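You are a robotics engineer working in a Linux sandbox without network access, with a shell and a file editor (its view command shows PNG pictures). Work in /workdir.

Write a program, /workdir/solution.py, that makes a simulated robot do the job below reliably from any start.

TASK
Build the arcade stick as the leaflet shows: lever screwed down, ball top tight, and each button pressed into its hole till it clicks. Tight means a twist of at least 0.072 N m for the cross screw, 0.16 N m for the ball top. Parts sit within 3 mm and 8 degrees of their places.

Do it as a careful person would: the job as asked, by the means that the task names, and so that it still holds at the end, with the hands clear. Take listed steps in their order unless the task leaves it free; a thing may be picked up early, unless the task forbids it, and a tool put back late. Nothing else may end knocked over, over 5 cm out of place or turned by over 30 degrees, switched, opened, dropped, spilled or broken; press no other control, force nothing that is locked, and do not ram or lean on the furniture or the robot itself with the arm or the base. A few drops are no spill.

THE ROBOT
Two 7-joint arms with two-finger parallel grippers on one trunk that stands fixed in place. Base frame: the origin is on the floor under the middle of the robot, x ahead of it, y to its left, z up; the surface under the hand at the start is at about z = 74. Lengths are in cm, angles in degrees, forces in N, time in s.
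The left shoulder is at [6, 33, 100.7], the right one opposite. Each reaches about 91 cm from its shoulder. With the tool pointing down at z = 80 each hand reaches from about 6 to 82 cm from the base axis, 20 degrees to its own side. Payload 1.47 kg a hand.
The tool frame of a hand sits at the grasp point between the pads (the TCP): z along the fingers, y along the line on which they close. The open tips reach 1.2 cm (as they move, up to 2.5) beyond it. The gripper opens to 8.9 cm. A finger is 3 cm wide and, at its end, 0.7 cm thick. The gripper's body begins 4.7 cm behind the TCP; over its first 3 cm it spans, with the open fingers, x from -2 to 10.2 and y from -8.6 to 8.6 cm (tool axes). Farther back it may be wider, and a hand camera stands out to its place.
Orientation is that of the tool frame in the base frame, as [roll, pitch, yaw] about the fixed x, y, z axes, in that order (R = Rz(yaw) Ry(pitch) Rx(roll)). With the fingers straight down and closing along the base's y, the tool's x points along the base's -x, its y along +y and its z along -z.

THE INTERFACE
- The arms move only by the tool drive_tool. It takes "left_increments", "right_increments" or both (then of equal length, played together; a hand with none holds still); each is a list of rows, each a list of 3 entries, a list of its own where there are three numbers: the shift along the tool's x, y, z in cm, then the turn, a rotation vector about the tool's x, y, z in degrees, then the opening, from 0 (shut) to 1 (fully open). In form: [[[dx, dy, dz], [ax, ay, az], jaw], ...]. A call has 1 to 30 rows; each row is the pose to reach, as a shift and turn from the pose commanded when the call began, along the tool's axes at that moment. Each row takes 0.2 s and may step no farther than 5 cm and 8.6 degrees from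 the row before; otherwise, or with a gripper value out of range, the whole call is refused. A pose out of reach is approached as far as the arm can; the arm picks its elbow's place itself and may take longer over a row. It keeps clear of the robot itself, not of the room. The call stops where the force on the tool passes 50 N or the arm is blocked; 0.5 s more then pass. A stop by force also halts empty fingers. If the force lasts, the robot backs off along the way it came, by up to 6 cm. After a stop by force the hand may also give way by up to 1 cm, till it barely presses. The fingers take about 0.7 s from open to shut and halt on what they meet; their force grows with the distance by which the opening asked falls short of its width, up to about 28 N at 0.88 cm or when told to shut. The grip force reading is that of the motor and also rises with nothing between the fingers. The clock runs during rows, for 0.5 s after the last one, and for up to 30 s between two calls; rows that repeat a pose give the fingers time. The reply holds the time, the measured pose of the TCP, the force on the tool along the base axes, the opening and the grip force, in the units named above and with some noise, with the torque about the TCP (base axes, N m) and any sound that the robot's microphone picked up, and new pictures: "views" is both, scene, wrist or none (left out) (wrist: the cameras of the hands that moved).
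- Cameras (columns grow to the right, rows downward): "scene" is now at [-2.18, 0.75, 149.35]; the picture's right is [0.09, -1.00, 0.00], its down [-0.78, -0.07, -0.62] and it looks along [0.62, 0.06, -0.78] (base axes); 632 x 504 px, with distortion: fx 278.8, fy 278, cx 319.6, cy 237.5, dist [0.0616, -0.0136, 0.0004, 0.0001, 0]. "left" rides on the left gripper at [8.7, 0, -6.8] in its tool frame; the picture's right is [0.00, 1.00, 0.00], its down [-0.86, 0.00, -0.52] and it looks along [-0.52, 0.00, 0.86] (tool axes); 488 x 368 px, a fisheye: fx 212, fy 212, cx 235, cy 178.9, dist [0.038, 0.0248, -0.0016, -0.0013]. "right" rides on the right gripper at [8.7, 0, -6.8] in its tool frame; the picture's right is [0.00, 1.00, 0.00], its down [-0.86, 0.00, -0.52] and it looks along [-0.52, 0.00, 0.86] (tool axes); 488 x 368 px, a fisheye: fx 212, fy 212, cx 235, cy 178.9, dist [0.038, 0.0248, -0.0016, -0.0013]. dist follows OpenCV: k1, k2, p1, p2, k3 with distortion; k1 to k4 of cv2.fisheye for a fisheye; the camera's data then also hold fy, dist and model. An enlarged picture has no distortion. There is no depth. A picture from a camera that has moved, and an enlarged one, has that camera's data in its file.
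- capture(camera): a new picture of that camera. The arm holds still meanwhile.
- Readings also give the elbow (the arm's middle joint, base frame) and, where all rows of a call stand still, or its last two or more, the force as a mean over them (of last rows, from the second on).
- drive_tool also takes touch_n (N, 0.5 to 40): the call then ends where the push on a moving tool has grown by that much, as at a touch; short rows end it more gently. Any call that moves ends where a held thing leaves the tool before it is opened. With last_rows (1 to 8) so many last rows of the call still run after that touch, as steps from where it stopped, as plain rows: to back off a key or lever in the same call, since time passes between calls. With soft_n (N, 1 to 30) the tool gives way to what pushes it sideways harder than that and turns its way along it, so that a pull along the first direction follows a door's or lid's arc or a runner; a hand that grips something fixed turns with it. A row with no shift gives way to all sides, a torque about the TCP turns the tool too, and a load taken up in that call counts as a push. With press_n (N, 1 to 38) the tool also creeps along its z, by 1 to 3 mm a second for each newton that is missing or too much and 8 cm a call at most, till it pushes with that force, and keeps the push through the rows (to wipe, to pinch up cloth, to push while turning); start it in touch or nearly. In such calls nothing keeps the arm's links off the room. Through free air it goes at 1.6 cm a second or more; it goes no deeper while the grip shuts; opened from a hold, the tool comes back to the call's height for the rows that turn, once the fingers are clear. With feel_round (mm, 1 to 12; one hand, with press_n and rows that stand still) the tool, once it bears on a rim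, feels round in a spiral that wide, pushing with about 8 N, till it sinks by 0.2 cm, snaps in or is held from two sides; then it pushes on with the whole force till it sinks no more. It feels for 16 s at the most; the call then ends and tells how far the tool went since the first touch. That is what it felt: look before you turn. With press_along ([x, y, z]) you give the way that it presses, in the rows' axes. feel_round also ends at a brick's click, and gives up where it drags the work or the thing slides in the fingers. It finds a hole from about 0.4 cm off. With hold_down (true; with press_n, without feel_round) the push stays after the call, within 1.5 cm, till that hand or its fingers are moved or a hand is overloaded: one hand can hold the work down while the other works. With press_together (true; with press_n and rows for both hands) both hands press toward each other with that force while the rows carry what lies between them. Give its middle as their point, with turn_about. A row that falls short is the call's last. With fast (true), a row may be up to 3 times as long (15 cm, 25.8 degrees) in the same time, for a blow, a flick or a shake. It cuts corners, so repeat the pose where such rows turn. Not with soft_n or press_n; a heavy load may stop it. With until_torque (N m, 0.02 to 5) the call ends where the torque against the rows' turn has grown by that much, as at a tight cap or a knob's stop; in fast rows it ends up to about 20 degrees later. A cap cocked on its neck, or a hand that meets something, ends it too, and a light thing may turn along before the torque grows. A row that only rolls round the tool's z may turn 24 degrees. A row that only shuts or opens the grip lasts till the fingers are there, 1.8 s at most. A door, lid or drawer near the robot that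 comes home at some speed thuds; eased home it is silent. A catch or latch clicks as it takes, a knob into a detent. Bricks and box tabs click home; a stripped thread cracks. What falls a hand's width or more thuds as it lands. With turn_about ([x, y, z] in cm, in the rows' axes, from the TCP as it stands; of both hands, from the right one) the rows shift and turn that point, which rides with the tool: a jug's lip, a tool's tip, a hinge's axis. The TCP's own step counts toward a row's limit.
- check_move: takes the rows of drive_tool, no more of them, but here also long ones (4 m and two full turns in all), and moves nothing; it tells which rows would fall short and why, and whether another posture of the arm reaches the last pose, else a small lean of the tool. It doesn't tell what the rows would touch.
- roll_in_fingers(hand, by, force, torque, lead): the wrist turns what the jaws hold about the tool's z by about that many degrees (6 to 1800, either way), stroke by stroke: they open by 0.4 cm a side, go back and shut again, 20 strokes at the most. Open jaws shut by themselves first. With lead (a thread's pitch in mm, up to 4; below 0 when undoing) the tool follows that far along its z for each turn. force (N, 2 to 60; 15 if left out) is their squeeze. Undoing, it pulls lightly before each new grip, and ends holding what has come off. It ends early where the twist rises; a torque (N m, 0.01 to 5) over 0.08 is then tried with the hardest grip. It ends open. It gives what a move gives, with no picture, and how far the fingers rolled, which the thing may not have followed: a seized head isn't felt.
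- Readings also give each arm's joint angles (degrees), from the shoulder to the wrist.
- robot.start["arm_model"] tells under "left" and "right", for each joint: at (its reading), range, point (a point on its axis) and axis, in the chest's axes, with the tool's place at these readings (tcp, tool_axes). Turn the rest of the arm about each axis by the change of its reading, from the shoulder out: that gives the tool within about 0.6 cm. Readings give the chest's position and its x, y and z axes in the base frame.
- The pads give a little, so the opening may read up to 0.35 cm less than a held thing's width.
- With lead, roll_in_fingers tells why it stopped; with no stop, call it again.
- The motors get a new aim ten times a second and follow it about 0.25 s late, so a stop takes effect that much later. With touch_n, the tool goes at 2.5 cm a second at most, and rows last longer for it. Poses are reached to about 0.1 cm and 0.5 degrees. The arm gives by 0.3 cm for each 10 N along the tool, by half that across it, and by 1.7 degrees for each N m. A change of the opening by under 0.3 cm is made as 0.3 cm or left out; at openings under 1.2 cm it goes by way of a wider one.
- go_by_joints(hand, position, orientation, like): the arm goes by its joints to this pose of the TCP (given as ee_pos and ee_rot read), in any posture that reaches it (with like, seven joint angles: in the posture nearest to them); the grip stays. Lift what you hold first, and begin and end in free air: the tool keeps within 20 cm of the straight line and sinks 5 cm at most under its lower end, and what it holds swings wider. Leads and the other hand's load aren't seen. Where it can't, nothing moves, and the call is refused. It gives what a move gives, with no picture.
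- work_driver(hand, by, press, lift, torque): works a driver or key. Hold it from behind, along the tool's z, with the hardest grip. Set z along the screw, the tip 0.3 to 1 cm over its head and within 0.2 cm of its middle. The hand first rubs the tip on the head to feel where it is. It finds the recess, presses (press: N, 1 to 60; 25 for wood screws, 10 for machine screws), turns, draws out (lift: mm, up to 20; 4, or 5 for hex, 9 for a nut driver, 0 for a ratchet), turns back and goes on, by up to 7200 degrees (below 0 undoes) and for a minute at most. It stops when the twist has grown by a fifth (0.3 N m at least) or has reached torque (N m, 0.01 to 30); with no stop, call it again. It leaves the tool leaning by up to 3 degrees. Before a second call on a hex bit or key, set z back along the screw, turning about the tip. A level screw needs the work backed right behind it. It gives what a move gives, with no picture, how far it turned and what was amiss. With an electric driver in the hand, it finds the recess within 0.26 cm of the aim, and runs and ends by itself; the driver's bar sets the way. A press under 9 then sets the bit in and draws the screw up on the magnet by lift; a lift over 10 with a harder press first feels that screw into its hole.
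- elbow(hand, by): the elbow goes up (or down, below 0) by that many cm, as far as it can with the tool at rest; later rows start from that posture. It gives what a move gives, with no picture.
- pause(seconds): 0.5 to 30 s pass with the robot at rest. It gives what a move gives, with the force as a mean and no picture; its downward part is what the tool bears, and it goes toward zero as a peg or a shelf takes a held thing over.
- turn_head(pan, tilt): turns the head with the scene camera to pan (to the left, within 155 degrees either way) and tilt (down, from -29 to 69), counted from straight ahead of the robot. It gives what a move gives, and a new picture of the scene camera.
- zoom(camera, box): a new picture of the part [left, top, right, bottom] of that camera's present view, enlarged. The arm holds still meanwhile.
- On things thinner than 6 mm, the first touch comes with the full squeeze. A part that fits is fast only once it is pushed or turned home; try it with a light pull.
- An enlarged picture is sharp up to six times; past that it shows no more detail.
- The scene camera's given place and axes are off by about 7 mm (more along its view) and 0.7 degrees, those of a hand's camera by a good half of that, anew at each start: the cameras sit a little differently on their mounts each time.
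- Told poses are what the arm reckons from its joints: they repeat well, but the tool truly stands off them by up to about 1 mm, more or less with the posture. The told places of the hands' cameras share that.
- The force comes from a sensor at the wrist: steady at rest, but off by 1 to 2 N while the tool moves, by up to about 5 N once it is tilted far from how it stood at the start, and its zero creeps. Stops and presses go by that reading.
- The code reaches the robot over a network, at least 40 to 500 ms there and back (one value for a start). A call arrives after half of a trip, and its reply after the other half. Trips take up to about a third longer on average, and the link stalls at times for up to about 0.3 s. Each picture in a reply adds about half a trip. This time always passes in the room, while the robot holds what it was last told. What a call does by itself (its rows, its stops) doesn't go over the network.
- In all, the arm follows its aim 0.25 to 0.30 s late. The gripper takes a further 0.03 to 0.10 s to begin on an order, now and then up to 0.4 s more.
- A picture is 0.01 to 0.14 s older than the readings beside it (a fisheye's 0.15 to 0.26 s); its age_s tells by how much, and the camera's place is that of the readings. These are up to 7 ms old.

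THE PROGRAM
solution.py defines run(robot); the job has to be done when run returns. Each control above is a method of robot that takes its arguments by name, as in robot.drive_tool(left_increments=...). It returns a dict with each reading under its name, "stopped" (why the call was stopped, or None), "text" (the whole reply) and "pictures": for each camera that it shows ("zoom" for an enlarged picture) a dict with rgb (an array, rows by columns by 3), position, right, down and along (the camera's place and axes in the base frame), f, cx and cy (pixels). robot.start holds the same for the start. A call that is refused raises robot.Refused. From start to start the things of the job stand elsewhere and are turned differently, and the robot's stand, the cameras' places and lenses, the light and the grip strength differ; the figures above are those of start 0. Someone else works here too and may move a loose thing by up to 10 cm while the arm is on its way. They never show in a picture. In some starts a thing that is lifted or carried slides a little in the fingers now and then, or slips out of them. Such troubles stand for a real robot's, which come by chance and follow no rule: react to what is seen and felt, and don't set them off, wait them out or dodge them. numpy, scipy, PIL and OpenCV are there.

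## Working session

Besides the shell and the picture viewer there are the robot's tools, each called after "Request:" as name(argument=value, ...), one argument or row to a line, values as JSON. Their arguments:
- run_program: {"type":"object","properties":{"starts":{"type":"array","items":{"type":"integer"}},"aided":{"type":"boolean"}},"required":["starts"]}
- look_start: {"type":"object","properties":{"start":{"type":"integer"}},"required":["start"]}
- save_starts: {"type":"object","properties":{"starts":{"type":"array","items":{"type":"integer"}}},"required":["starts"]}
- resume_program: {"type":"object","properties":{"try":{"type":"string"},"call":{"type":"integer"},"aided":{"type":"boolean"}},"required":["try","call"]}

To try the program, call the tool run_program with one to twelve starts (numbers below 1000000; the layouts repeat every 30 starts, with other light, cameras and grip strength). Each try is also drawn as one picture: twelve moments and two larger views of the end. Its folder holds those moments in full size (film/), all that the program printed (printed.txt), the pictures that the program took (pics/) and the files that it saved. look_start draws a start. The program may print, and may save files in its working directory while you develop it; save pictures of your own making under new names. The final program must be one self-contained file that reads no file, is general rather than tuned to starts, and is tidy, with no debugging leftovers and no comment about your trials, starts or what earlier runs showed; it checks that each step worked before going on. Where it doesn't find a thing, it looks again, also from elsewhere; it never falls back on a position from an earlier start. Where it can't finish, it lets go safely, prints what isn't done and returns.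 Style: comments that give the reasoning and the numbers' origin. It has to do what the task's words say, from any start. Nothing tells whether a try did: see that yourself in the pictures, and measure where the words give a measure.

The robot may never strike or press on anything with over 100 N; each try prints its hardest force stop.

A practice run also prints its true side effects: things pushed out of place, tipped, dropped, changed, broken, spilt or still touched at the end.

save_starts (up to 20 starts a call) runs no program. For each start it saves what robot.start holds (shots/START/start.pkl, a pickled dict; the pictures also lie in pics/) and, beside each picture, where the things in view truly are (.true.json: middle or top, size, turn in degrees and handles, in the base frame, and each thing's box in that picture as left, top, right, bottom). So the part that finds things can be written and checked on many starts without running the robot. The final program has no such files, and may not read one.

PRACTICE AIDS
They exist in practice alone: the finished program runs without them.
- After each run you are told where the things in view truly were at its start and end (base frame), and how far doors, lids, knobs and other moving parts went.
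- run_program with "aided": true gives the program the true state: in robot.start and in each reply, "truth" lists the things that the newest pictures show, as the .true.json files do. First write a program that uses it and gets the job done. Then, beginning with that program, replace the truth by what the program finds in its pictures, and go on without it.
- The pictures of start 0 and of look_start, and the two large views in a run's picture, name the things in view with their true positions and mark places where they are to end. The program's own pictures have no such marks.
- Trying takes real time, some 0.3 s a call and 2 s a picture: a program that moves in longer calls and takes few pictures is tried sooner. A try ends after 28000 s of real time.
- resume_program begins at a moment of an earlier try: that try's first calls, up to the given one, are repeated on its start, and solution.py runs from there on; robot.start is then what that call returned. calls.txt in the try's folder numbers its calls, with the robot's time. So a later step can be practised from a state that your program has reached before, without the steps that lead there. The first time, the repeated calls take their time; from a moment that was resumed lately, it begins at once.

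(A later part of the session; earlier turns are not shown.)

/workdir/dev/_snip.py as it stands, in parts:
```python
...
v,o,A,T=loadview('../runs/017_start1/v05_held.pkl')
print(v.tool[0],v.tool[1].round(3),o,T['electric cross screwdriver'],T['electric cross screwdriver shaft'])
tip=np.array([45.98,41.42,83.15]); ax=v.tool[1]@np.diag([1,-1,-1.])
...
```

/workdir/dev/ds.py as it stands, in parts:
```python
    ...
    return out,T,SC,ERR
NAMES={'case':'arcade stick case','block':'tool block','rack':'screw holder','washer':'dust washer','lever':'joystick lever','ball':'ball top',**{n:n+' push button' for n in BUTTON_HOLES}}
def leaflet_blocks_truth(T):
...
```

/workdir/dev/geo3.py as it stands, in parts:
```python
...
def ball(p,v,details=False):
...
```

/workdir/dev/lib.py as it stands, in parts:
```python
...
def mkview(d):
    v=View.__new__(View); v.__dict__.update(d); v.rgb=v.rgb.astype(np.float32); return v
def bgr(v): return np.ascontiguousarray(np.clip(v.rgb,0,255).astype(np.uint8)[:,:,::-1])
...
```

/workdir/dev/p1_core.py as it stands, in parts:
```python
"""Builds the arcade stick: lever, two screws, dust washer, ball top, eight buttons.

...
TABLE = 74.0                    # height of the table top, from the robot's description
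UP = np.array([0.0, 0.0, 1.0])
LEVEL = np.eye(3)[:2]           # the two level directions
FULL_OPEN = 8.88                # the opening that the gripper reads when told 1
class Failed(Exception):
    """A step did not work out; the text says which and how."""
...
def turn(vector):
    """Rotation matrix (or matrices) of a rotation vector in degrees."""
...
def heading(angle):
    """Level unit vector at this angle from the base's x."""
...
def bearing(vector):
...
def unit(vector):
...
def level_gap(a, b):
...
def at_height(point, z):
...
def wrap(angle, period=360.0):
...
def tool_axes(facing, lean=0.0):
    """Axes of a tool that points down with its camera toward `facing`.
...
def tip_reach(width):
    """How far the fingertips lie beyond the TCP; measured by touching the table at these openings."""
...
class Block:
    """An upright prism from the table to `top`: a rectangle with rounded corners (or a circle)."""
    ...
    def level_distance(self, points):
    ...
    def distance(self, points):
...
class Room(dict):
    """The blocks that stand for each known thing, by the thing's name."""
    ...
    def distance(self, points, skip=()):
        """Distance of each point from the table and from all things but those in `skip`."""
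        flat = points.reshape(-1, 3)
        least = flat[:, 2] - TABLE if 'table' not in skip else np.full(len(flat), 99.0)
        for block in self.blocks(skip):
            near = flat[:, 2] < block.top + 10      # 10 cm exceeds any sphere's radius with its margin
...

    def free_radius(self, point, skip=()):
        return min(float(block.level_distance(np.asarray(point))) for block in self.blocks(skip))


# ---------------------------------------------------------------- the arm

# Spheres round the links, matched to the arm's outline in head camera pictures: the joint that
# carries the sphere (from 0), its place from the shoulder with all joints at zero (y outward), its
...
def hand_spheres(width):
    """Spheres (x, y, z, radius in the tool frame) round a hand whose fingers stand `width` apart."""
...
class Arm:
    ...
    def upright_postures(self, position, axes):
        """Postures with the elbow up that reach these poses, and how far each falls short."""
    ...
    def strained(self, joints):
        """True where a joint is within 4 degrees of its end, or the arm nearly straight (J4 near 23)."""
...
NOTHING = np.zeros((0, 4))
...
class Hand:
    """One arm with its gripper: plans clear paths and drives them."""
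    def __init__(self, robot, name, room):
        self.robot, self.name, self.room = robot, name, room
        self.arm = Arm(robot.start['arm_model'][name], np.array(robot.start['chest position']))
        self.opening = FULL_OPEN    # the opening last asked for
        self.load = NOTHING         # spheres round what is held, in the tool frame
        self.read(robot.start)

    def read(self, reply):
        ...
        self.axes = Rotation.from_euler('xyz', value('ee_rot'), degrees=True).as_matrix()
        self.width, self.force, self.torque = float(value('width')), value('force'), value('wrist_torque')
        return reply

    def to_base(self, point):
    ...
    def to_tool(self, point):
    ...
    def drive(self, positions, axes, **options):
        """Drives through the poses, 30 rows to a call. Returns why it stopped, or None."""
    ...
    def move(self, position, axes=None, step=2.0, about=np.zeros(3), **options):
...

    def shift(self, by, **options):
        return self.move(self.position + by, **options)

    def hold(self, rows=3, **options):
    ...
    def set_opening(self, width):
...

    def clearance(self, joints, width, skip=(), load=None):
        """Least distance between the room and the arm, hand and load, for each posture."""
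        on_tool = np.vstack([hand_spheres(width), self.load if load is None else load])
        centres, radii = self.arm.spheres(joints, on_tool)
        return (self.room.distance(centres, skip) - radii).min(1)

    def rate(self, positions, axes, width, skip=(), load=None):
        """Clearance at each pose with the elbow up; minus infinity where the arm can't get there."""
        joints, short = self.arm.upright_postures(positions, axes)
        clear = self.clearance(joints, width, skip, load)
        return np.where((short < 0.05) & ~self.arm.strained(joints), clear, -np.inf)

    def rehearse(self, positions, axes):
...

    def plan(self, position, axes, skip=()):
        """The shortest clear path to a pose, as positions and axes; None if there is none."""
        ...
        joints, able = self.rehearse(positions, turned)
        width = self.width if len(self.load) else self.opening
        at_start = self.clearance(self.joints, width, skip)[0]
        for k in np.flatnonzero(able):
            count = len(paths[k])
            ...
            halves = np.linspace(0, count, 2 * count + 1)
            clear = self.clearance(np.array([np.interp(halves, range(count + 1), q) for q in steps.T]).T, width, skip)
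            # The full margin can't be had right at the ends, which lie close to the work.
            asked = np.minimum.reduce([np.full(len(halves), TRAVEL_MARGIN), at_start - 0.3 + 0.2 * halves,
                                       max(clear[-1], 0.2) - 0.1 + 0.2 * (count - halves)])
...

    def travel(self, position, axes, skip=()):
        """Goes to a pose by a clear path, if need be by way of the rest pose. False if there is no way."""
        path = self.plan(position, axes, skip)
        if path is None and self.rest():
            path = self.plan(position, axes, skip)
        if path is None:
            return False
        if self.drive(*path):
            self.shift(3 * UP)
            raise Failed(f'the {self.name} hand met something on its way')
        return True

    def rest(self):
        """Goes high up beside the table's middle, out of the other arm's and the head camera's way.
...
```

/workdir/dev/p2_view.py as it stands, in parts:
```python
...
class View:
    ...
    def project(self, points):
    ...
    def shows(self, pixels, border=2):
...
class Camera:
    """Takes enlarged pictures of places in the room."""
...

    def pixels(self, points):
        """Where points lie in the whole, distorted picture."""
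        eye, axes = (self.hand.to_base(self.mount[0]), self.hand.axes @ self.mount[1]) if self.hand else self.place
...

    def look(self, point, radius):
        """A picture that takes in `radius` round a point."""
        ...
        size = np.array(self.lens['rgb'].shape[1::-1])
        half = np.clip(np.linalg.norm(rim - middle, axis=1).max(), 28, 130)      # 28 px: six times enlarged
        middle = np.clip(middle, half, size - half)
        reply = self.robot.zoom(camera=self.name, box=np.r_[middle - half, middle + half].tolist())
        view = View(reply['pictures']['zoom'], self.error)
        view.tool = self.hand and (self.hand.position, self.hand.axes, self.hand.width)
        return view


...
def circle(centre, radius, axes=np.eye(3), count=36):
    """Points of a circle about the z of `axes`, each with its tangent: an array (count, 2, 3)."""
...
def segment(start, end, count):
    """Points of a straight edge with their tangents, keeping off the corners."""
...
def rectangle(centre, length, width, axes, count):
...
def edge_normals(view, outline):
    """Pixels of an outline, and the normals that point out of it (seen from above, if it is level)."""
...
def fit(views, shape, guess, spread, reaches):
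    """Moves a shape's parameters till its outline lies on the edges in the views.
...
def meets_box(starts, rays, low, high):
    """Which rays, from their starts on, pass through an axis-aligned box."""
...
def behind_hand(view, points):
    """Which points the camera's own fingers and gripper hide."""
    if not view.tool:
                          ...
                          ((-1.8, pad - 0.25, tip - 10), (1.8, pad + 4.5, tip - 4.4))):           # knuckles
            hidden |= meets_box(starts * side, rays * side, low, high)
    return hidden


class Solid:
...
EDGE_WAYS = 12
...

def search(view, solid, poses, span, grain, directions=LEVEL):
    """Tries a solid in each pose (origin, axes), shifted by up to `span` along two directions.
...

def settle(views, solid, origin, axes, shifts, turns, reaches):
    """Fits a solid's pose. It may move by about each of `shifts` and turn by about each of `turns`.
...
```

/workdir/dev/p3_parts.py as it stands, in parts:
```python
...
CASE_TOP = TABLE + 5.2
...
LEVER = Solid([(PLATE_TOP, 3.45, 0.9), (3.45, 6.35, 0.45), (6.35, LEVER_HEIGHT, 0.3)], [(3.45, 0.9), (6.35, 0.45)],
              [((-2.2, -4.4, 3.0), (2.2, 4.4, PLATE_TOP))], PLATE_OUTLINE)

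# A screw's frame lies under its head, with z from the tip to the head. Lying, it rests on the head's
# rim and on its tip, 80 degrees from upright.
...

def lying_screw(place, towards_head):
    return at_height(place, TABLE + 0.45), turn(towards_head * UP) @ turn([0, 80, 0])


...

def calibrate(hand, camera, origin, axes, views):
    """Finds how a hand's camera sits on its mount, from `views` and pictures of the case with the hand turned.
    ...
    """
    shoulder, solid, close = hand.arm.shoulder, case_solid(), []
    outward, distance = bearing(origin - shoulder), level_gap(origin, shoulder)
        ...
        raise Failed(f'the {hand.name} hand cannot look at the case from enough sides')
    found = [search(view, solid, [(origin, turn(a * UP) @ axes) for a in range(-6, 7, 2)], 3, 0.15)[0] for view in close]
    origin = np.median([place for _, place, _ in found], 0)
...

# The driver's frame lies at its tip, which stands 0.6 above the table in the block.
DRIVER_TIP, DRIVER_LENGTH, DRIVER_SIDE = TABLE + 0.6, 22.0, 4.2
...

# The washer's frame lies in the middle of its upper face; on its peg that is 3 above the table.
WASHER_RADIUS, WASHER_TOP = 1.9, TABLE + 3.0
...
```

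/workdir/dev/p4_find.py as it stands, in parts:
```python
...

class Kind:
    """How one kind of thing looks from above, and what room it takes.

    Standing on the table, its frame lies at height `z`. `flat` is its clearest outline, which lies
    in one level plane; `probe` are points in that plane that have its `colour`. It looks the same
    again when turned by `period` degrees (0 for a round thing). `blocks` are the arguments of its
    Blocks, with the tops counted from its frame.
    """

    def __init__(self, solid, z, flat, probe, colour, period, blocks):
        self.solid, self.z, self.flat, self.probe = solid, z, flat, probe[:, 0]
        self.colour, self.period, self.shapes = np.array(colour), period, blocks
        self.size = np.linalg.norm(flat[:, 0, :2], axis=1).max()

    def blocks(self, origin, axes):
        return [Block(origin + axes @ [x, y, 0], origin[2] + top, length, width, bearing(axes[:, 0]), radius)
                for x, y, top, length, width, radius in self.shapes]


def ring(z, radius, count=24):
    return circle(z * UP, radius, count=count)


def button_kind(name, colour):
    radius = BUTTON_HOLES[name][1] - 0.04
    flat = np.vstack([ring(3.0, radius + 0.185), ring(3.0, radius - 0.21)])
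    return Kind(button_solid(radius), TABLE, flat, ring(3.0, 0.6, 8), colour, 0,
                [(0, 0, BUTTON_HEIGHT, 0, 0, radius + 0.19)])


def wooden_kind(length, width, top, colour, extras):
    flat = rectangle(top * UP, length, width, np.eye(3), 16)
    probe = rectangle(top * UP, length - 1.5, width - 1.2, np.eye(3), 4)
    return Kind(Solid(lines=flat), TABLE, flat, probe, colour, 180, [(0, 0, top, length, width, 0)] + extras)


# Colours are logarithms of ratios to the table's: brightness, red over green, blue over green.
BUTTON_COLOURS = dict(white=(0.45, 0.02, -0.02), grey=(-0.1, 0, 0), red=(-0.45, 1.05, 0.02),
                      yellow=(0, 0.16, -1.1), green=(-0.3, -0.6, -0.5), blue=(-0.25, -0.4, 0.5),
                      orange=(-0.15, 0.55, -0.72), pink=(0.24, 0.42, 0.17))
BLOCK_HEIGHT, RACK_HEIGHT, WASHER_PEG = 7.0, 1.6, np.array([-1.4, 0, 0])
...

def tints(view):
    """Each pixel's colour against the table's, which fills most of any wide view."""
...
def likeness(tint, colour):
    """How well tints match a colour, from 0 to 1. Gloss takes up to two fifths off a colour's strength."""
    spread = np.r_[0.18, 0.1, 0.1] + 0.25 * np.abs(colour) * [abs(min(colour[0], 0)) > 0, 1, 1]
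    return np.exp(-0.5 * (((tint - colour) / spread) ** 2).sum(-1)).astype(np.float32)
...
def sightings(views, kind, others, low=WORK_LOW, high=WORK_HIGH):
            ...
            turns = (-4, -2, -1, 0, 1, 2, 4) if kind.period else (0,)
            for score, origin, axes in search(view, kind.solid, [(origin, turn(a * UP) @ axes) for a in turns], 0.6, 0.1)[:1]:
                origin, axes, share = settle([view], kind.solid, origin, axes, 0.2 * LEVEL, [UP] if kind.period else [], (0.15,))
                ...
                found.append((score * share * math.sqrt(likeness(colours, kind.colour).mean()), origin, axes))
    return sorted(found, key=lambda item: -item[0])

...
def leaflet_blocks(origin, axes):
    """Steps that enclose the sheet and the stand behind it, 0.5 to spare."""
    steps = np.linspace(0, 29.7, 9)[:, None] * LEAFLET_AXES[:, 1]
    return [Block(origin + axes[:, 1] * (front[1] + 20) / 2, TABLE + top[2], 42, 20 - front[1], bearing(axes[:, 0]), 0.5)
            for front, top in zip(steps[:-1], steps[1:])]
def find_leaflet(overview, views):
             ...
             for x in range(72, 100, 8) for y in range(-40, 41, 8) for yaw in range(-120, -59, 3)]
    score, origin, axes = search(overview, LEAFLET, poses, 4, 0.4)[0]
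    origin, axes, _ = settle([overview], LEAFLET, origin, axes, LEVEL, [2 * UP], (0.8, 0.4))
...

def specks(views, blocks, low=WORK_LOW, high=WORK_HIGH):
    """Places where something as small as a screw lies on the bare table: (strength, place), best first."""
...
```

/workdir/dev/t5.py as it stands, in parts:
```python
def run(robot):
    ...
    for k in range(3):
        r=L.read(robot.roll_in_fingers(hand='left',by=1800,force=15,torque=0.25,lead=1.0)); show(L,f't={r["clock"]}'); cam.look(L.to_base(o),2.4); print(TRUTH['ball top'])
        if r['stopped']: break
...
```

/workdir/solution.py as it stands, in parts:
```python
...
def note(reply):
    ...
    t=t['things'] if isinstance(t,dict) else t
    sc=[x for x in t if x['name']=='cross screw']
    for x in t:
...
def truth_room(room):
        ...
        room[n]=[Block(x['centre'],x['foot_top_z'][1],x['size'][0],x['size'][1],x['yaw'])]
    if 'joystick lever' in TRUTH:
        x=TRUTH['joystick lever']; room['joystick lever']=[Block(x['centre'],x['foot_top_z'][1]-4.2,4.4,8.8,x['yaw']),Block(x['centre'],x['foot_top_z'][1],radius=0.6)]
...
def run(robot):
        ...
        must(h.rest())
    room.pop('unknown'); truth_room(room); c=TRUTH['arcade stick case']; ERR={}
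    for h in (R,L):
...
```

```bash
cd /workdir/dev
python3 - <<'E'
import re
def sub(f,a,b,n=1):
    s=open(f).read(); assert s.count(a)>=1,(f,a); open(f,'w').write(s.replace(a,b) if n==0 else s.replace(a,b,n))
# ---- p1
sub('p1_core.py','''        """Distance of each point from the table and from all things but those in `skip`."""
        flat = points.reshape(-1, 3)
        least = flat[:, 2] - TABLE if 'table' not in skip else np.full(len(flat), 99.0)
''','''        """Distance of each point from the nearest thing that isn't in `skip`."""
        flat = points.reshape(-1, 3)
        least = np.full(len(flat), 99.0)
''')
sub('p1_core.py','''
    def free_radius(self, point, skip=()):
        return min(float(block.level_distance(np.asarray(point))) for block in self.blocks(skip))
''','')
sub('p1_core.py','''        self.opening = FULL_OPEN    # the opening last asked for
        self.load = NOTHING         # spheres round what is held, in the tool frame
''','''        self.opening = FULL_OPEN    # the opening last asked for
        self.held = None            # the Held part, if any
        self.partner = None         # the other hand; only one works at a time
''')
sub('p1_core.py','''    def clearance(self, joints, width, skip=(), load=None):
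        """Least distance between the room and the arm, hand and load, for each posture."""
        on_tool = np.vstack([hand_spheres(width), self.load if load is None else load])
        centres, radii = self.arm.spheres(joints, on_tool)
        return (self.room.distance(centres, skip) - radii).min(1)

    def rate(self, positions, axes, width, skip=(), load=None):
        """Clearance at each pose with the elbow up; minus infinity where the arm can't get there."""
        joints, short = self.arm.upright_postures(positions, axes)
        clear = self.clearance(joints, width, skip, load)
        return np.where((short < 0.05) & ~self.arm.strained(joints), clear, -np.inf)
''','''    def clearances(self, joints, width, load, skip=()):
        """For each posture, how near arm, hand and load (spheres) come to the things, and to the table."""
        centres, radii = self.arm.spheres(joints, np.vstack([hand_spheres(width), load]))
        return (self.room.distance(centres, skip) - radii).min(1), (centres[..., 2] - TABLE - radii).min(1)

    def rate(self, positions, axes, width, load=NOTHING, skip=()):
        """Clearance from the things at each pose with the elbow up; minus infinity where the pose can't be had."""
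        joints, short = self.arm.upright_postures(positions, axes)
        things, table = self.clearances(joints, width, load, skip)
        return np.where((short < 0.05) & ~self.arm.strained(joints) & (table > 0.3), things, -np.inf)
''')
sub('p1_core.py','''        width = self.width if len(self.load) else self.opening
        at_start = self.clearance(self.joints, width, skip)[0]
''','''        width, load = (self.width, self.held.spheres()) if self.held else (self.opening, NOTHING)
''')
sub('p1_core.py','''            clear = self.clearance(np.array([np.interp(halves, range(count + 1), q) for q in steps.T]).T, width, skip)
''','''            postures = np.array([np.interp(halves, range(count + 1), angles) for angles in steps.T]).T
            clear = np.minimum(*self.clearances(postures, width, load))
''')
sub('p1_core.py','at_start - 0.3','clear[0] - 0.3')
sub('p1_core.py','def plan(self, position, axes, skip=()):','def plan(self, position, axes):')
sub('p1_core.py','''    def travel(self, position, axes, skip=()):''','''    def travel(self, position, axes):''')
sub('p1_core.py','''        path = self.plan(position, axes, skip)
        if path is None and self.rest():
            path = self.plan(position, axes, skip)
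        if path is None:
            return False
        if self.drive(*path):
            self.shift(3 * UP)
            raise Failed(f'the {self.name} hand met something on its way')
        return True
''','''        if not self.partner.rest():
            raise Failed(f'the {self.partner.name} hand cannot get out of the way')
        path = self.plan(position, axes)
        if path is None and self.rest():
            path = self.plan(position, axes)
        if path is None:
            return False
        stopped = self.drive(*path)
        if stopped:
            raise Failed(f'the {self.name} hand did not get through: {stopped}')
        return True

    def go(self, position, axes):
        if not self.travel(position, axes):
            raise Failed(f'the {self.name} hand finds no clear way')
''')
# ---- p2
sub('p2_view.py','''        half = np.clip(np.linalg.norm(rim - middle, axis=1).max(), 28, 130)      # 28 px: six times enlarged
''','''        half = np.clip(np.linalg.norm(rim - middle, axis=1).max(), 28, 130 if self.hand else 200)    # 28: enlarged six times
''')
sub('p2_view.py','''    def pixels(self, points):
        """Where points''','''    def eyes(self, positions, axes):
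        """Where a hand's camera is at these poses of the tool."""
        return positions + axes @ self.mount[0]

    def pixels(self, points):
        """Where points''')
# ---- p3
s=open('p3_parts.py').read()
a=s.index("# The driver's frame lies at its tip"); b=s.index("# The washer's frame")
s=s[:a]+'''# The driver's frame lies at its tip, which stands 0.6 above the table in the block. Its bar lies along y.
DRIVER_TIP, DRIVER_LENGTH, DRIVER_SIDE = TABLE + 0.6, 22.05, 4.2
DRIVER_TOP = np.vstack([rectangle(21.65 * UP, 4.12, 4.12, np.eye(3), 10)]
                       + [segment(turn(a * UP) @ [0.12, y, 22.05], turn(a * UP) @ [0.6, y, 22.05], 4)    # its white cross
                          for a in (0, 90, 180, 270) for y in (-0.12, 0.12)])
DRIVER_SIDES = np.vstack([segment(*np.array(edge) * [x, y, 1], 10) for x in (-1, 1) for y in (-1, 1)
                          for edge in (((2.06, 1.6, 12), (2.06, 1.6, 17)), ((0.7, 1.95, 11.4), (1.5, 1.95, 11.4)))])
DRIVER = Solid(boxes=[((-2.05, -1.55, 11.4), (2.05, 1.55, 21.6))], lines=np.vstack([DRIVER_TOP, DRIVER_SIDES]))


'''+s[b:]
s=s.replace('''# A screw's frame lies''','''PLATE_HOLE = Solid(lines=circle(np.zeros(3), 0.3, count=24), rising=1)

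# A screw's frame lies''').replace('''PLATE_OUTLINE)

PLATE_HOLE''','''PLATE_OUTLINE)
PLATE_HOLE''')
s=s.replace('''def lying_screw(place, towards_head):
    return at_height(place, TABLE + 0.45), turn(towards_head * UP) @ turn([0, 80, 0])
''','''def tipped(yaw, tilt):
    """Axes of a part whose z leans by `tilt` toward the heading `yaw`."""
    return turn(yaw * UP) @ turn([0, tilt, 0])


def lying_screw(middle, towards_head):
    return at_height(middle, TABLE + 0.45) + 0.48 * heading(towards_head), tipped(towards_head, 80)
''')
s=s.replace("def calibrate(hand, camera, origin, axes, views):","def calibrate(hand, origin, axes, views):").replace("shoulder, solid, close = hand.arm.shoulder, case_solid(), []","camera, shoulder, solid, close = hand.camera, hand.arm.shoulder, case_solid(), []")
open('p3_parts.py','w').write(s)
# ---- p4
s=open('p4_find.py').read()
a=s.index("class Kind:"); b=s.index("def tints(view)")
s=s[:a]+'''class Kind:
    """How one kind of thing looks from above, and what room it takes.

    Standing on the table, its frame lies at height `z`. `flat` is its clearest outline, which lies
    in one level plane; `probe` are points in that plane that have its `colour`. It looks the same
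    again when turned by `period` degrees (0 for a round thing). Upright it fills `prisms` (x, y, top,
    length, width, radius); carried or tipped over it lies within `spheres` (x, y, z, radius).
    """

    def __init__(self, solid, z, flat, probe, colour, period, prisms, spheres=NOTHING):
        self.solid, self.z, self.flat, self.probe = solid, z, flat, probe[:, 0]
        self.colour, self.period, self.prisms, self.spheres = np.array(colour), period, prisms, np.array(spheres)
        self.size, self.middle = np.linalg.norm(flat[:, 0, :2], axis=1).max(), flat[0, 0, 2] * UP

    def blocks(self, origin, axes):
        if axes[2, 2] < 0.9:
            centres = origin + self.spheres[:, :3] @ axes.T
            return [Block(centre, centre[2] + radius, radius=radius) for centre, radius in zip(centres, self.spheres[:, 3])]
        return [Block(origin + axes @ [x, y, 0], origin[2] + top, length, width, bearing(axes[:, 0]), radius)
                for x, y, top, length, width, radius in self.prisms]


def ring(z, radius, count=24):
    return circle(z * UP, radius, count=count)


def button_kind(name, colour):
    radius = BUTTON_HOLES[name][1] - 0.04
    flat = np.vstack([ring(3.0, radius + 0.185), ring(3.0, radius - 0.21)])
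    return Kind(button_solid(radius), TABLE, flat, ring(3.0, 0.6, 8), colour, 0,
                [(0, 0, BUTTON_HEIGHT, 0, 0, radius + 0.19)], [(0, 0, z, radius + 0.25) for z in (1.0, 2.2)])


def wooden_kind(length, width, top, colour, extras):
    flat = rectangle(top * UP, length, width, np.eye(3), 16)
    probe = rectangle(top * UP, length - 1.5, width - 1.2, np.eye(3), 4)
    return Kind(Solid(lines=flat), TABLE, flat, probe, colour, 180, [(0, 0, top, length, width, 0)] + extras)


# Colours are logarithms of ratios to the table's: brightness, red over green, blue over green.
BUTTON_COLOURS = dict(white=(0.45, 0.02, -0.02), grey=(-0.1, 0, 0), red=(-0.45, 1.05, 0.02),
                      yellow=(0, 0.16, -1.1), green=(-0.3, -0.6, -0.5), blue=(-0.25, -0.4, 0.5),
                      orange=(-0.15, 0.55, -0.72), pink=(0.24, 0.42, 0.17))
BLOCK_HEIGHT, RACK_HEIGHT, RACK_PEGS = 7.0, 1.6, (-6, -1.4)
SCREWS = ('first screw', 'second screw')
KINDS = {
    'case': Kind(case_solid(), CASE_TOP, case_solid().lines[::2], circle(SQUARE_HOLE, 4.5, count=8), (0.38, 0.04, -0.2),
                 360, [(0, 0, 0, CASE_LENGTH, CASE_WIDTH, 0)]),
    'driver': Kind(DRIVER, DRIVER_TIP, DRIVER_TOP, ring(21.8, 1.3, 8), (-0.42, -0.63, -0.43), 90,
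                   [(0, 0, DRIVER_LENGTH, DRIVER_SIDE, DRIVER_SIDE, 0), (0, 0, 11, 1.2, 6.8, 0)],
                   [(0, 0, z, 0.6) for z in (0.5, 2, 3.5, 5, 6.5)] + [(0, 0, 8.5, 1.6), (0, 0, 11.5, 3.5), (0, 0, 15, 3)]),
    'block': wooden_kind(10.5, 7, BLOCK_HEIGHT, (-0.16, 0.18, -0.35), []),
    'rack': wooden_kind(16, 5, RACK_HEIGHT, (-0.05, 0.15, -0.22), [(x, 0, 3.3, 0, 0, 0.5) for x in RACK_PEGS]),
    'washer': Kind(WASHER, WASHER_TOP, ring(0, WASHER_RADIUS), ring(0, 1.2, 8), (-0.75, 0, 0), 0,
                   [(0, 0, 0, 0, 0, WASHER_RADIUS)], [(*point, 0.6) for point in ring(-0.1, 1.35, 8)[:, 0]]),
    'lever': Kind(LEVER, TABLE, np.vstack([PLATE_OUTLINE, ring(PLATE_TOP, 0.9, 16)]), ring(PLATE_TOP, 0.7, 8),
                  (-0.65, 0, 0), 180, [(0, 0, PLATE_TOP, PLATE_WIDTH, PLATE_LENGTH, 0), (0, 0, LEVER_HEIGHT, 0, 0, 0.5)],
                  [(0, 0, 1.7, 2.5), (0, 0, 6.4, 1.1)] + [(x, y, 3.1, 1.4) for x in (-1.2, 1.2) for y in (-3.4, 3.4)]),
    **{name: button_kind(name, colour) for name, colour in BUTTON_COLOURS.items()},
    'ball': Kind(Ball, TABLE + BALL_RADIUS, ring(0, BALL_RADIUS + 0.05), ring(0, 1.1, 8), (-0.62, 1.2, 0.04), 0,
                 [(0, 0, BALL_RADIUS, 0, 0, BALL_RADIUS)], [(0, 0, 0, BALL_RADIUS)]),
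    **{name: Kind(SCREW, TABLE + 0.45, ring(-0.48, 1.0), ring(0, 0.1), (0, 0, 0), 360,
                  [(0, 0, 0.45, 0, 0, HEAD_RADIUS)], [(0, 0, 0.1, 0.55), (0, 0, -0.9, 0.55)]) for name in SCREWS}}


'''+s[b:]
s=s.replace("spread = np.r_[0.18, 0.1, 0.1] + 0.25 * np.abs(colour) * [abs(min(colour[0], 0)) > 0, 1, 1]","spread = np.r_[0.18, 0.1, 0.1] + 0.25 * np.abs([min(colour[0], 0), colour[1], colour[2]])")
s=s.replace('''"""Steps that enclose the sheet and the stand behind it, 0.5 to spare."""''','''"""Steps that enclose the sheet and the stand behind it, with 1 cm to spare for the error of its pose."""''').replace("20 - front[1], bearing(axes[:, 0]), 0.5)","20 - front[1], bearing(axes[:, 0]), 1.0)")
open('p4_find.py','w').write(s)
E
cat > p5_bench.py <<'E'


# ---------------------------------------------------------------- what lies where

# Where each part's frame ends up, in the case's frame.
SEATS = {'lever': SQUARE_HOLE - 3.0 * UP, 'washer': SQUARE_HOLE + 0.9 * UP, 'ball': SQUARE_HOLE + 5.1 * UP,
         **{name: hole + 0.25 * UP for name, hole in zip(SCREWS, SCREW_HOLES)},
         **{name: hole - 2.5 * UP for name, (hole, _) in BUTTON_HOLES.items()}}

# Where the hands' cameras go to look the table over (y is mirrored for the right one). The second
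# set sees into what the tall things hide from the first.
SCANS = (((42, 42), (68, 42), (68, 14), (42, 14)), ((36, 28), (54, 54), (77, 32), (71, 3), (55, 26)))
SCAN_HEIGHT = 114


class Held:
    """A part in a hand: its pose in the tool frame, and the Grip that it was taken by."""

    def __init__(self, name, grip, origin, axes):
        self.name, self.grip, self.origin, self.axes = name, grip, origin, axes

    def spheres(self):
        spheres = KINDS[self.name].spheres
        return np.c_[self.origin + spheres[:, :3] @ self.axes.T, spheres[:, 3]]

    def pose(self, hand):
        return hand.to_base(self.origin), hand.axes @ self.axes

    def tool_poses(self, origins, axes):
        """The poses of the tool that bring the part to these poses."""
        tools = axes @ self.axes.T
        return origins - tools @ self.origin, tools


class Bench:
    """What is known of the things on the table, and the looking that keeps it up to date."""

    def __init__(self, robot):
        self.robot, self.room, self.poses = robot, Room(), {}
        self.placed = []        # the parts that sit in the case, and so move with it
        self.refuted = []       # (name, place) of sightings that a close look did not bear out
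        self.surveys = 0
        self.hands = self.left, self.right = [Hand(robot, name, self.room) for name in ('left', 'right')]
        for hand, partner in (self.hands, self.hands[::-1]):
            hand.camera, hand.partner = Camera(robot, hand.name, hand), partner
        self.head = Camera(robot, 'scene')

    def put(self, name, origin, axes):
        self.poses[name], self.room[name] = (origin, axes), KINDS[name].blocks(origin, axes)
        for part in self.placed if name == 'case' else ():
            self.put(part, *self.seat(part))

    def forget(self, name):
        self.poses.pop(name, None)
        self.room.pop(name, None)

    def pose(self, name):
        if name not in self.poses:
            raise Failed(f'the {name} is nowhere to be seen')
        return self.poses[name]

    def middle(self, name):
        origin, axes = self.pose(name)
        return origin + axes @ KINDS[name].middle

    def seat(self, name):
        origin, axes = self.pose('case')
        return origin + axes @ SEATS[name], axes

    def nearer_hand(self, point):
        return self.left if point[1] > 0 else self.right

    # ---- close looks

    def in_sight(self, eyes, name):
        """Which of these camera places have a free line of sight to a thing."""
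        point = self.middle(name) + 0.5 * UP
        line = point + np.linspace(0.05, 1, 24)[:, None, None] * (eyes - point)
        return self.room.distance(line, skip=[name]).min(0) > 0.3

    def peer(self, hand, name, away_from=None):
        """Takes a hand's camera to a close, free view of a thing, if asked a different one than before."""
        point = self.middle(name)
        outward = bearing(point - hand.arm.shoulder)
        options = [(height, tool_axes(outward + facing, lean)) for height in (7, 11, 16, 22)
                   for lean in (25, 10, 40, 55) for facing in (0, -40, 40, -80, 80, -120, 120)]
        tools = np.array([tool for _, tool in options])
        positions = point + np.outer([height for height, _ in options], UP) - 2 * tools[:, :, 2]
        eyes, hand.opening = hand.camera.eyes(positions, tools), hand.opening if hand.held else FULL_OPEN
        good = (hand.rate(positions, tools, hand.opening) > 2) & self.in_sight(eyes, name)
        if away_from is not None:
            good &= np.linalg.norm((eyes - away_from)[:, :2], axis=1) > 6
        return any(hand.travel(positions[k], tools[k]) for k in np.flatnonzero(good)[:4])

    def sight(self, hand, name, span=1.0):
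        """Measures a thing from where the hand is. It must lie within `span` of where it was known to be."""
        kind, (origin, axes) = KINDS[name], self.pose(name)
        view = hand.camera.look(self.middle(name), kind.size + span + 0.6)
        turns = range(-8, 9, 2) if kind.period else (0,)
        grain = max(0.04, min(0.1, kind.size / 25))
        found = search(view, kind.solid, [(origin, turn(a * UP) @ axes) for a in turns], span, grain)
        share = 0
        if found:
            origin, axes, share = settle([view], kind.solid, *found[0][1:], np.diag([0.1, 0.1, 0.04]),
                                         [2 * UP] if kind.period else [], (2 * grain, grain, 0.04))
        if share < LEAST_SHARE:
            self.refuted.append((name, self.middle(name)))
            raise Failed(f'the {name} is not where it was')
        self.put(name, origin, axes)
        return view

    def sight_case(self, hand, point):
        """Measures the case by what lies round a point of its top."""
        view = hand.camera.look(point, 9)
        solid, (origin, axes) = case_solid(self.placed), self.pose('case')
        _, origin, axes = search(view, solid, [(origin, turn(a * UP) @ axes) for a in range(-6, 7)], 1.5, 0.1)[0]
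        origin, axes, share = settle([view], solid, at_height(origin, CASE_TOP), axes,
                                     np.diag([0.2, 0.2, 0.08]), [UP], (0.25, 0.15, 0.08))
        if share < LEAST_SHARE:
            raise Failed('the case is not where it was')
        self.put('case', origin, axes)

    def sight_held(self, hand):
        """Measures how a part sits in the fingers; it may have slid down, or turned between the pads."""
        held, kind = hand.held, KINDS[hand.held.name]
        origin, axes = held.pose(hand)
        centre = kind.spheres[:, :3].mean(0) if held.name != 'driver' else 17 * UP
        view = hand.camera.look(origin + axes @ centre, kind.size + 0.7 if held.name != 'driver' else 7)
        along, across, _ = hand.axes.T
        tilts = range(-21, 22, 3) if held.name != 'ball' else (0,)
        poses = [(origin + (axes - turned) @ held.grip.point, turned)
                 for turned in turn(np.outer(tilts, across)) @ axes]
        grain = max(0.025, min(0.08, kind.size / 40))
        _, origin, axes = search(view, kind.solid, poses, 8 * grain, grain, np.array([across / 3, UP]))[0]
        pivot = origin + axes @ held.grip.point
        pivot, axes, share = settle([view], Shifted(kind.solid, held.grip.point), pivot, axes,
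                                    [0.12 * along, 0.05 * across, 0.06 * hand.axes[:, 2]],
                                    [3 * across, 0.7 * along] if len(tilts) > 1 else [], (2 * grain, grain, 0.03))
        if share < LEAST_SHARE:
            raise Failed(f'the {held.name} does not sit in the fingers as it should')
        held.origin, held.axes = hand.to_tool(pivot - axes @ held.grip.point), hand.axes.T @ axes

    # ---- looking the whole table over

    def scan(self, places):
        """Wide views from above, by hand."""
        views = {hand: [] for hand in self.hands}
        for hand in self.hands:
            hand.opening = hand.opening if hand.held else FULL_OPEN
            for x, y in places:
                eye = np.array([x, y * hand.arm.side, SCAN_HEIGHT])
                tool = tool_axes(bearing(eye - hand.arm.shoulder), 15)
                if hand.travel(eye - tool @ hand.camera.mount[0], tool):
                    views[hand].append(hand.camera.look(at_height(eye, TABLE), 20))
        return views

    def find(self, name, views, skip=(), low=WORK_LOW, high=WORK_HIGH):
        for score, origin, axes in sightings(views, KINDS[name], self.room.blocks(skip), low, high):
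            if score > LEAST_SCORE and not self.is_refuted(name, origin):
                return self.put(name, origin, axes)

    def is_refuted(self, name, place):
        """A thing is given up at a place once it has been missed there twice."""
        return sum(name == other and level_gap(place, missed) < 1.5 for other, missed in self.refuted) > 1

    def survey(self):
        """Finds anew all that is neither in the case nor in a hand."""
        if not self.surveys:
            # Till the tall things are found, all is taken to be as high as the driver, and the leaflet behind.
            self.room['unknown'] = [Block((50, 0), 97, 60, 160), Block((100, 0), 101, 40, 160)]
        for hand in self.hands:
            hand.rest()
        overviews = [self.head.look(np.array(point), radius)
                     for point, radius in (((60.0, 30, 85), 38), ((60.0, -30, 85), 38), ((88.0, 3, 86), 45))]
        by_hand = self.scan(SCANS[self.surveys % 2])
        views = sum(by_hand.values(), [])
        in_hand = [hand.held.name for hand in self.hands if hand.held]
        for name in KINDS:
            if name not in self.placed:
                self.forget(name)
        self.room.pop('unknown', None)
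        self.find('case', views, skip=self.placed)
        if 'leaflet' not in self.room:
            self.room['leaflet'] = leaflet_blocks(*find_leaflet(overviews[2], views)[1:])
        if 'driver' not in in_hand:
            self.find('driver', overviews[:2], skip=list(self.room))
            # The head camera may be 3 cm off.
            self.room['driver'] = [Block(self.middle('driver'), DRIVER_TIP + DRIVER_LENGTH, radius=6)]
        for hand in self.hands:
            if not hand.camera.error.any():
                self.put('case', *calibrate(hand, *self.pose('case'), by_hand[hand]))
        self.surveys += 1
        if 'driver' not in in_hand:
            self.find_driver(views)
        for more in (True, False):
            self.find_parts(views, in_hand)
            if more and any(name not in self.poses and name not in in_hand for name in KINDS):
                views = views + sum(self.scan(SCANS[self.surveys % 2]).values(), [])
            else:
                break

    def find_driver(self, views):
        """Measures the driver from close by. Its square top leaves two ways for the block under it to lie."""
        hand = self.nearer_hand(self.middle('driver'))
        if not self.peer(hand, 'driver'):
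            raise Failed('the driver cannot be looked at')
        self.sight(hand, 'driver', span=4)
        origin, axes = self.pose('driver')

        def score(turned):
            pose = at_height(origin, TABLE), turned
            return sum(item[0] for view in views if view.shows(view.project(origin))
                       for item in search(view, KINDS['block'].solid, [pose], 0.5, 0.1))

        axes = max((axes, turn(90 * UP) @ axes), key=score)
        self.put('driver', origin, axes)
        self.put('block', at_height(origin, TABLE), axes)

    def find_parts(self, views, in_hand):
        # Large things come first, since each thing that is found is ruled out for the rest.
        for name in KINDS:
            if name not in (*self.poses, *in_hand, *SCREWS):
                self.find(name, views, skip=['rack'] if name == 'washer' else [])
        if 'rack' in self.poses and 'washer' in self.poses and 'washer' not in self.placed:
            origin, axes = self.poses['rack']
            if (self.middle('washer') - origin) @ axes[:, 0] > 0:
                self.put('rack', origin, turn(180 * UP) @ axes)
        self.tell_red_from_ball(views)
        self.find_screws(views, in_hand)

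    def tell_red_from_ball(self, views):
        """The two are alike in colour and size, so both outlines are tried in both places."""
        pair = ('red', 'ball')
        if any(name in self.placed or name not in self.poses for name in pair):
            return

        def roundness(place):
            scores = [[search(view, KINDS[name].solid, [(at_height(place, KINDS[name].z), np.eye(3))], 1.0, 0.1)
                       for name in pair] for view in views if view.shows(view.project(place), 30)]
            return np.mean([ball[0][0] - red[0][0] for red, ball in scores if red and ball] or [0])

        places = [self.middle(name) for name in pair]
        if roundness(places[0]) > roundness(places[1]):
            for name, place in zip(pair, places[::-1]):
                self.put(name, at_height(place, KINDS[name].z), np.eye(3))

    def find_screws(self, views, in_hand):
        """A screw is a mere speck in a wide view, so the likeliest specks are looked at from close by."""
        tried = []
        for strength, place in specks(views, self.room.blocks()):
            missing = [name for name in SCREWS if name not in (*self.poses, *in_hand)]
            if not missing or strength < 0.06 or len(tried) == 6:
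                return
            known = tried + [self.middle(name) for name in SCREWS if name in self.poses]
            if all(level_gap(place, other) > 1.3 for other in known):
                tried.append(place)
                self.inspect_screw(missing[0], place)

    def inspect_screw(self, name, place):
        """Finds which way a screw lies, from two sides. Forgets it if there is none."""
        hand, views = self.nearer_hand(place), []
        self.put(name, *lying_screw(place, 0))
        while len(views) < 2 and self.peer(hand, name, views[0].eye if views else None):
            views.append(hand.camera.look(at_height(place, TABLE + 0.4), 2.0))
        self.forget(name)
        poses = [lying_screw(place, yaw) for yaw in range(0, 360, 8)]
        found = [[search_each for search_each in sorted(search(view, SCREW, poses, 0.8, 0.04), key=lambda item: bearing(item[2][:, 2]))]
                 for view in views]
        if views and all(len(items) == len(poses) for items in found):
            best = max(zip(*found), key=lambda items: sum(item[0] for item in items))
            origin, axes, share = settle(views, SCREW, np.mean([item[1] for item in best], 0), best[0][2],
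                                         np.diag([0.1, 0.1, 0.04]), [5 * UP], (0.12, 0.08, 0.05, 0.03))
            if share > LEAST_SHARE:
                self.put(name, origin, axes)
E
```

```text
(no output)
```

```bash
cd /workdir/dev; python3 - <<'E'
def sub(f,a,b,n=1):
    s=open(f).read(); assert s.count(a)>=1,(f,a); open(f,'w').write(s.replace(a,b) if n==0 else s.replace(a,b,n))
def between(f,a,b,new):
    s=open(f).read(); i=s.index(a); j=s.index(b,i) if b else len(s); open(f,'w').write(s[:i]+new+s[j:])
sub('p1_core.py','''        self.read(robot.start)
''','''        self.heard = ''             # the sounds since this was last emptied
        self.read(robot.start)
''')
sub('p1_core.py','''        self.width, self.force, self.torque = float(value('width')), value('force'), value('wrist_torque')
''','''        self.width, self.force = float(value('width')), value('force')
        self.heard += str(reply.get('heard') or '')
''')
sub('p1_core.py','''    def shift(self, by, **options):''','''    def lower(self, position, axes, slowly, touch_n):
        """Goes down to a pose, or till it touches. A stop comes 0.25 s late, so the last stretch is slow."""
        heights = np.arange(self.position[2] - position[2] - 0.5, slowly, -0.5)
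        heights = np.r_[heights, np.arange(slowly, 0.01, -0.12), 0]
        return self.drive(position + np.outer(heights, UP), [axes] * len(heights), touch_n=touch_n)

    def shift(self, by, **options):''')
sub('p2_view.py','''        view.tool = self.hand and (self.hand.position, self.hand.axes, self.hand.width)
''','''        view.tool = self.hand and (self.hand.position, self.hand.axes, self.hand.width)
        view.load = self.hand.held.spheres() if self.hand and self.hand.held else NOTHING
''')
sub('p2_view.py','''    """Which points the camera's own fingers and gripper hide."""''','''    """Which points the camera's own fingers and gripper hide, or what they hold."""''')
sub('p2_view.py','''            hidden |= meets_box(starts * side, rays * side, low, high)
''','''            hidden |= meets_box(starts * side, rays * side, low, high)
    for *centre, radius in view.load:
        hidden |= np.linalg.norm(np.cross(centre - starts, unit(rays)), axis=1) < 0.85 * radius
''')
between('p2_view.py','def search(view','def settle(','''def trials(view, solid, poses, span, grain, directions=LEVEL):
    """Tries a solid in each pose (origin, axes), shifted by up to `span` along two directions.

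    Yields (score, origin, axes) for each pose's best shift. `grain` is the shifts' step in cm.
    """
    scale = view.scale(poses[0][0])
    maps = np.pad(edge_maps(view.rgb, max(1.0, 0.8 * grain * scale)), ((0, 0), (1, 1), (1, 1)))
    steps = np.arange(-round(span / grain), round(span / grain) + 1) * grain
    shifts = np.stack(np.meshgrid(steps, steps), -1).reshape(-1, 2)
    for origin, axes in poses:
        outline, seen, _ = solid.outline(origin, axes, view, details=True)
        if seen.sum() < 12:
            yield 0.0, origin, axes
            continue
        pixels, normals = edge_normals(view, outline[seen])
        way = np.round(np.arctan2(normals[:, 1], normals[:, 0]) * EDGE_WAYS / np.pi).astype(int) % EDGE_WAYS
        moves = np.array([(view.project(outline[seen, 0] + 0.1 * d) - pixels) / 0.1 for d in directions])
        spots = (pixels + np.tensordot(shifts, moves, 1) + 1.5).astype(np.int32)
        scores = maps[way, spots[..., 1].clip(0, maps.shape[1] - 1), spots[..., 0].clip(0, maps.shape[2] - 1)].mean(1)
        yield float(scores.max()), origin + shifts[scores.argmax()] @ directions, axes


def search(*arguments):
    """The best of the trials."""
    return max(trials(*arguments), key=lambda item: item[0])


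''')
between('p2_view.py','def settle(',None,'''def settle(views, solid, origin, axes, shifts, turns, reaches, pivot=np.zeros(3)):
    """Fits a solid's pose. It may move by about each of `shifts`, and turn round its point `pivot` by each of `turns`.

    Returns the origin, the axes and the share of the outline that was found.
    """
    shifts, turns = np.reshape(shifts, (-1, 3)), np.reshape(turns, (-1, 3))

    def pose(amounts):
        turned = turn(amounts[len(shifts):] @ turns) @ axes
        return origin + amounts[:len(shifts)] @ shifts + (axes - turned) @ pivot, turned

    count = len(shifts) + len(turns)
    amounts, share = fit(views, lambda amounts, view, details=False: solid.outline(*pose(amounts), view, details),
                         np.zeros(count), np.ones(count), reaches)
    return (*pose(amounts), share)
''')
sub('p3_parts.py','range(-6, 7, 2)], 3, 0.15)[0] for view in close]','range(-6, 7, 2)], 3, 0.15) for view in close]')
between('p4_find.py','            for score, origin, axes in search(view, kind.solid','    return sorted(found','''            score, origin, axes = search(view, kind.solid, [(origin, turn(a * UP) @ axes) for a in turns], 0.6, 0.1)
            origin, axes, share = settle([view], kind.solid, origin, axes, 0.2 * LEVEL, [UP] if kind.period else [], (0.15,))
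            colours = view.colours(view.project(origin + kind.probe @ axes.T)[None], tint)
            found.append((score * share * math.sqrt(likeness(colours, kind.colour).mean()), origin, axes))
''')
between('p4_find.py','    score, origin, axes = search(overview','def specks(','''    _, origin, axes = search(overview, LEAFLET, poses, 4, 0.4)
    origin, axes, _ = settle([overview], LEAFLET, origin, axes, LEVEL, [2 * UP], (0.8, 0.4))
    poses = [(origin, turn(a * UP) @ axes) for a in (-1, 0, 1)]
    _, place, turned = max((search(view, LEAFLET, poses, 3, 0.15) for view in views), key=lambda item: item[0])
    # The hands see its lower edge only, which tells how far off it stands but not how far to the side.
    return settle(views, LEAFLET, origin + (place - origin) @ axes[:, 1] * axes[:, 1], turned,
                  2 * LEVEL, [2 * UP], (2.5, 1.0, 0.5))[:2]


''')
f='p5_bench.py'
sub(f,'SCAN_HEIGHT = 114\n','''SCAN_HEIGHT = 114

LEAST_SCORE = 0.14      # of a sighting in a wide view; the grey button on the grey table gets about 0.2
LEAST_SHARE = 0.35      # of an outline in a close view; an outline in the wrong place gets under 0.3
''')
between(f,'    def sight(self, hand, name','    # ---- looking the whole','''    def sight(self, hand, name, span=1.0, focus=None):
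        """Measures a thing, or its part round `focus`, from where the hand is. It may lie up to `span` off."""
        kind, (origin, axes) = KINDS[name], self.pose(name)
        solid = case_solid(self.placed) if name == 'case' else kind.solid
        view = hand.camera.look(self.middle(name) if focus is None else focus, min(kind.size, 8) + span + 0.6)
        turns = range(-8, 9, 2) if kind.period else (0,)
        grain = float(np.clip(kind.size / 25, 0.04, 0.12))
        _, origin, axes = search(view, solid, [(origin, turn(a * UP) @ axes) for a in turns], span, grain)
        origin, axes, share = settle([view], solid, origin, axes, np.diag([0.15, 0.15, 0.05]),
                                     [2 * UP] if kind.period else [], (2.5 * grain, 1.2 * grain, 0.6 * grain))
        if share < LEAST_SHARE:
            self.refuted.append((name, self.middle(name)))
            raise Failed(f'the {name} is not where it was')
        self.put(name, origin, axes)

    def sight_held(self, hand):
        """Measures how a part sits in the fingers; it may have slid down, or turned between the pads."""
        held, kind = hand.held, KINDS[hand.held.name]
        origin, axes = held.pose(hand)
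        middle, radius = (17.5 * UP, 8) if held.name == 'driver' else (kind.spheres[:, :3].mean(0), kind.size + 0.7)
        view = hand.camera.look(origin + axes @ middle, radius)
        view.load = NOTHING
        along, across, down = hand.axes.T
        tilts = {'ball': [0], 'driver': range(-6, 7)}.get(held.name, range(-21, 22, 3))
        poses = [(origin + (axes - turned) @ held.grip.point, turned) for turned in turn(np.outer(tilts, across)) @ axes]
        grain = float(np.clip(kind.size / 40, 0.025, 0.08))
        _, origin, axes = search(view, kind.solid, poses, 12 * grain, grain, np.array([across / 6, UP]))
        origin, axes, share = settle([view], kind.solid, origin, axes, [0.12 * along, 0.05 * across, 0.08 * down],
                                     [3 * across, 0.7 * along] if len(tilts) > 1 else [], (2.5 * grain, 1.5 * grain, grain),
                                     held.grip.point)
        if share < LEAST_SHARE:
            raise Failed(f'the {held.name} does not sit in the fingers as it should')
        held.origin, held.axes = hand.to_tool(origin), hand.axes.T @ axes

    def height_over_seat(self, hand, name, most):
        """How far above its seat a part is seen, if it is there within `most`; else None."""
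        kind, (seat, axes) = KINDS[name], self.seat(name)
        view = hand.camera.look(seat + kind.middle + most / 2 * UP, kind.size + most / 2 + 0.6)
        grain = float(np.clip(kind.size / 40, 0.025, 0.08))
        _, origin, _ = search(view, kind.solid, [(seat + most / 2 * UP, axes)], most / 2 + 0.15, grain,
                              np.array([hand.axes[:, 1] / 5, UP]))
        origin, _, share = settle([view], kind.solid, origin, axes, np.diag([0.05, 0.05, 0.15]), [], (2 * grain, grain))
        return origin[2] - seat[2] if share > LEAST_SHARE and level_gap(origin, seat) < 0.3 else None

''')
sub(f,"leaflet_blocks(*find_leaflet(overviews[2], views)[1:])","leaflet_blocks(*find_leaflet(overviews[2], views))")
sub(f,'''            return sum(item[0] for view in views if view.shows(view.project(origin))
                       for item in search(view, KINDS['block'].solid, [pose], 0.5, 0.1))
''','''            return sum(search(view, KINDS['block'].solid, [pose], 0.5, 0.1)[0] for view in views
                       if view.shows(view.project(origin)))
''')
sub(f,'''KINDS[name].z), np.eye(3))], 1.0, 0.1)
''','''KINDS[name].z), np.eye(3))], 1.0, 0.1)[0]
''')
sub(f,"ball[0][0] - red[0][0] for red, ball in scores if red and ball]","ball - red for red, ball in scores]")
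between(f,"        found = [[search_each",None,'''        if views:
            best = max(zip(*(trials(view, SCREW, poses, 0.8, 0.04) for view in views)),
                       key=lambda items: sum(item[0] for item in items))
            origin, axes, share = settle(views, SCREW, np.mean([item[1] for item in best], 0), best[0][2],
                                         np.diag([0.1, 0.1, 0.04]), [5 * UP], (0.12, 0.08, 0.05, 0.03))
            if share > LEAST_SHARE:
                self.put(name, origin, axes)
''')
E
cat > p6_handling.py <<'E'


# ---------------------------------------------------------------- taking, carrying and setting down

class Grip:
    """A way to take a part: its `point` comes to lie at `hold` in the tool frame.

    The fingers come down from `rise` above, `opening` apart, and should then read `width`. The tool
    may have any of `facings` (counted from the part's x, each at its cost) and of `leans`.
    """

    def __init__(self, point, hold, opening, width, facings, leans=(0,), rise=4.0, costs=0.0):
        self.point, self.hold = np.array(point, float), np.array(hold, float)
        self.opening, self.width, self.facings, self.leans = opening, width, facings, leans
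        self.rise, self.costs = rise, costs

    def poses(self, origin, axes, lean):
        tools = np.array([tool_axes(bearing(axes[:, 1]) - 90 + facing, lean) for facing in self.facings])
        return origin + axes @ self.point - tools @ self.hold, tools


ALL_ROUND = range(0, 360, 15)
FAR_LEANS = (0, 15, 30, 45, 60)     # each 15 degrees add about 5 cm of reach
# Round parts are held near the pads' lowest corner, so that a leaning hand still brings them far down.
RIM_HOLD = (-0.6, 0, 2.05)
# A screw is held by its head in that very corner, where its shank can swing clear of the pads.
HEAD_HOLD = (-1.12, 0, 2.09)


def button_grip(name, leans):
    flange = 2 * BUTTON_HOLES[name][1] + 0.3
    return Grip(2.62 * UP, RIM_HOLD, flange + 1.3, flange, ALL_ROUND, leans)


# The grips by which things can be put into their places ...
FITTING_GRIPS = {
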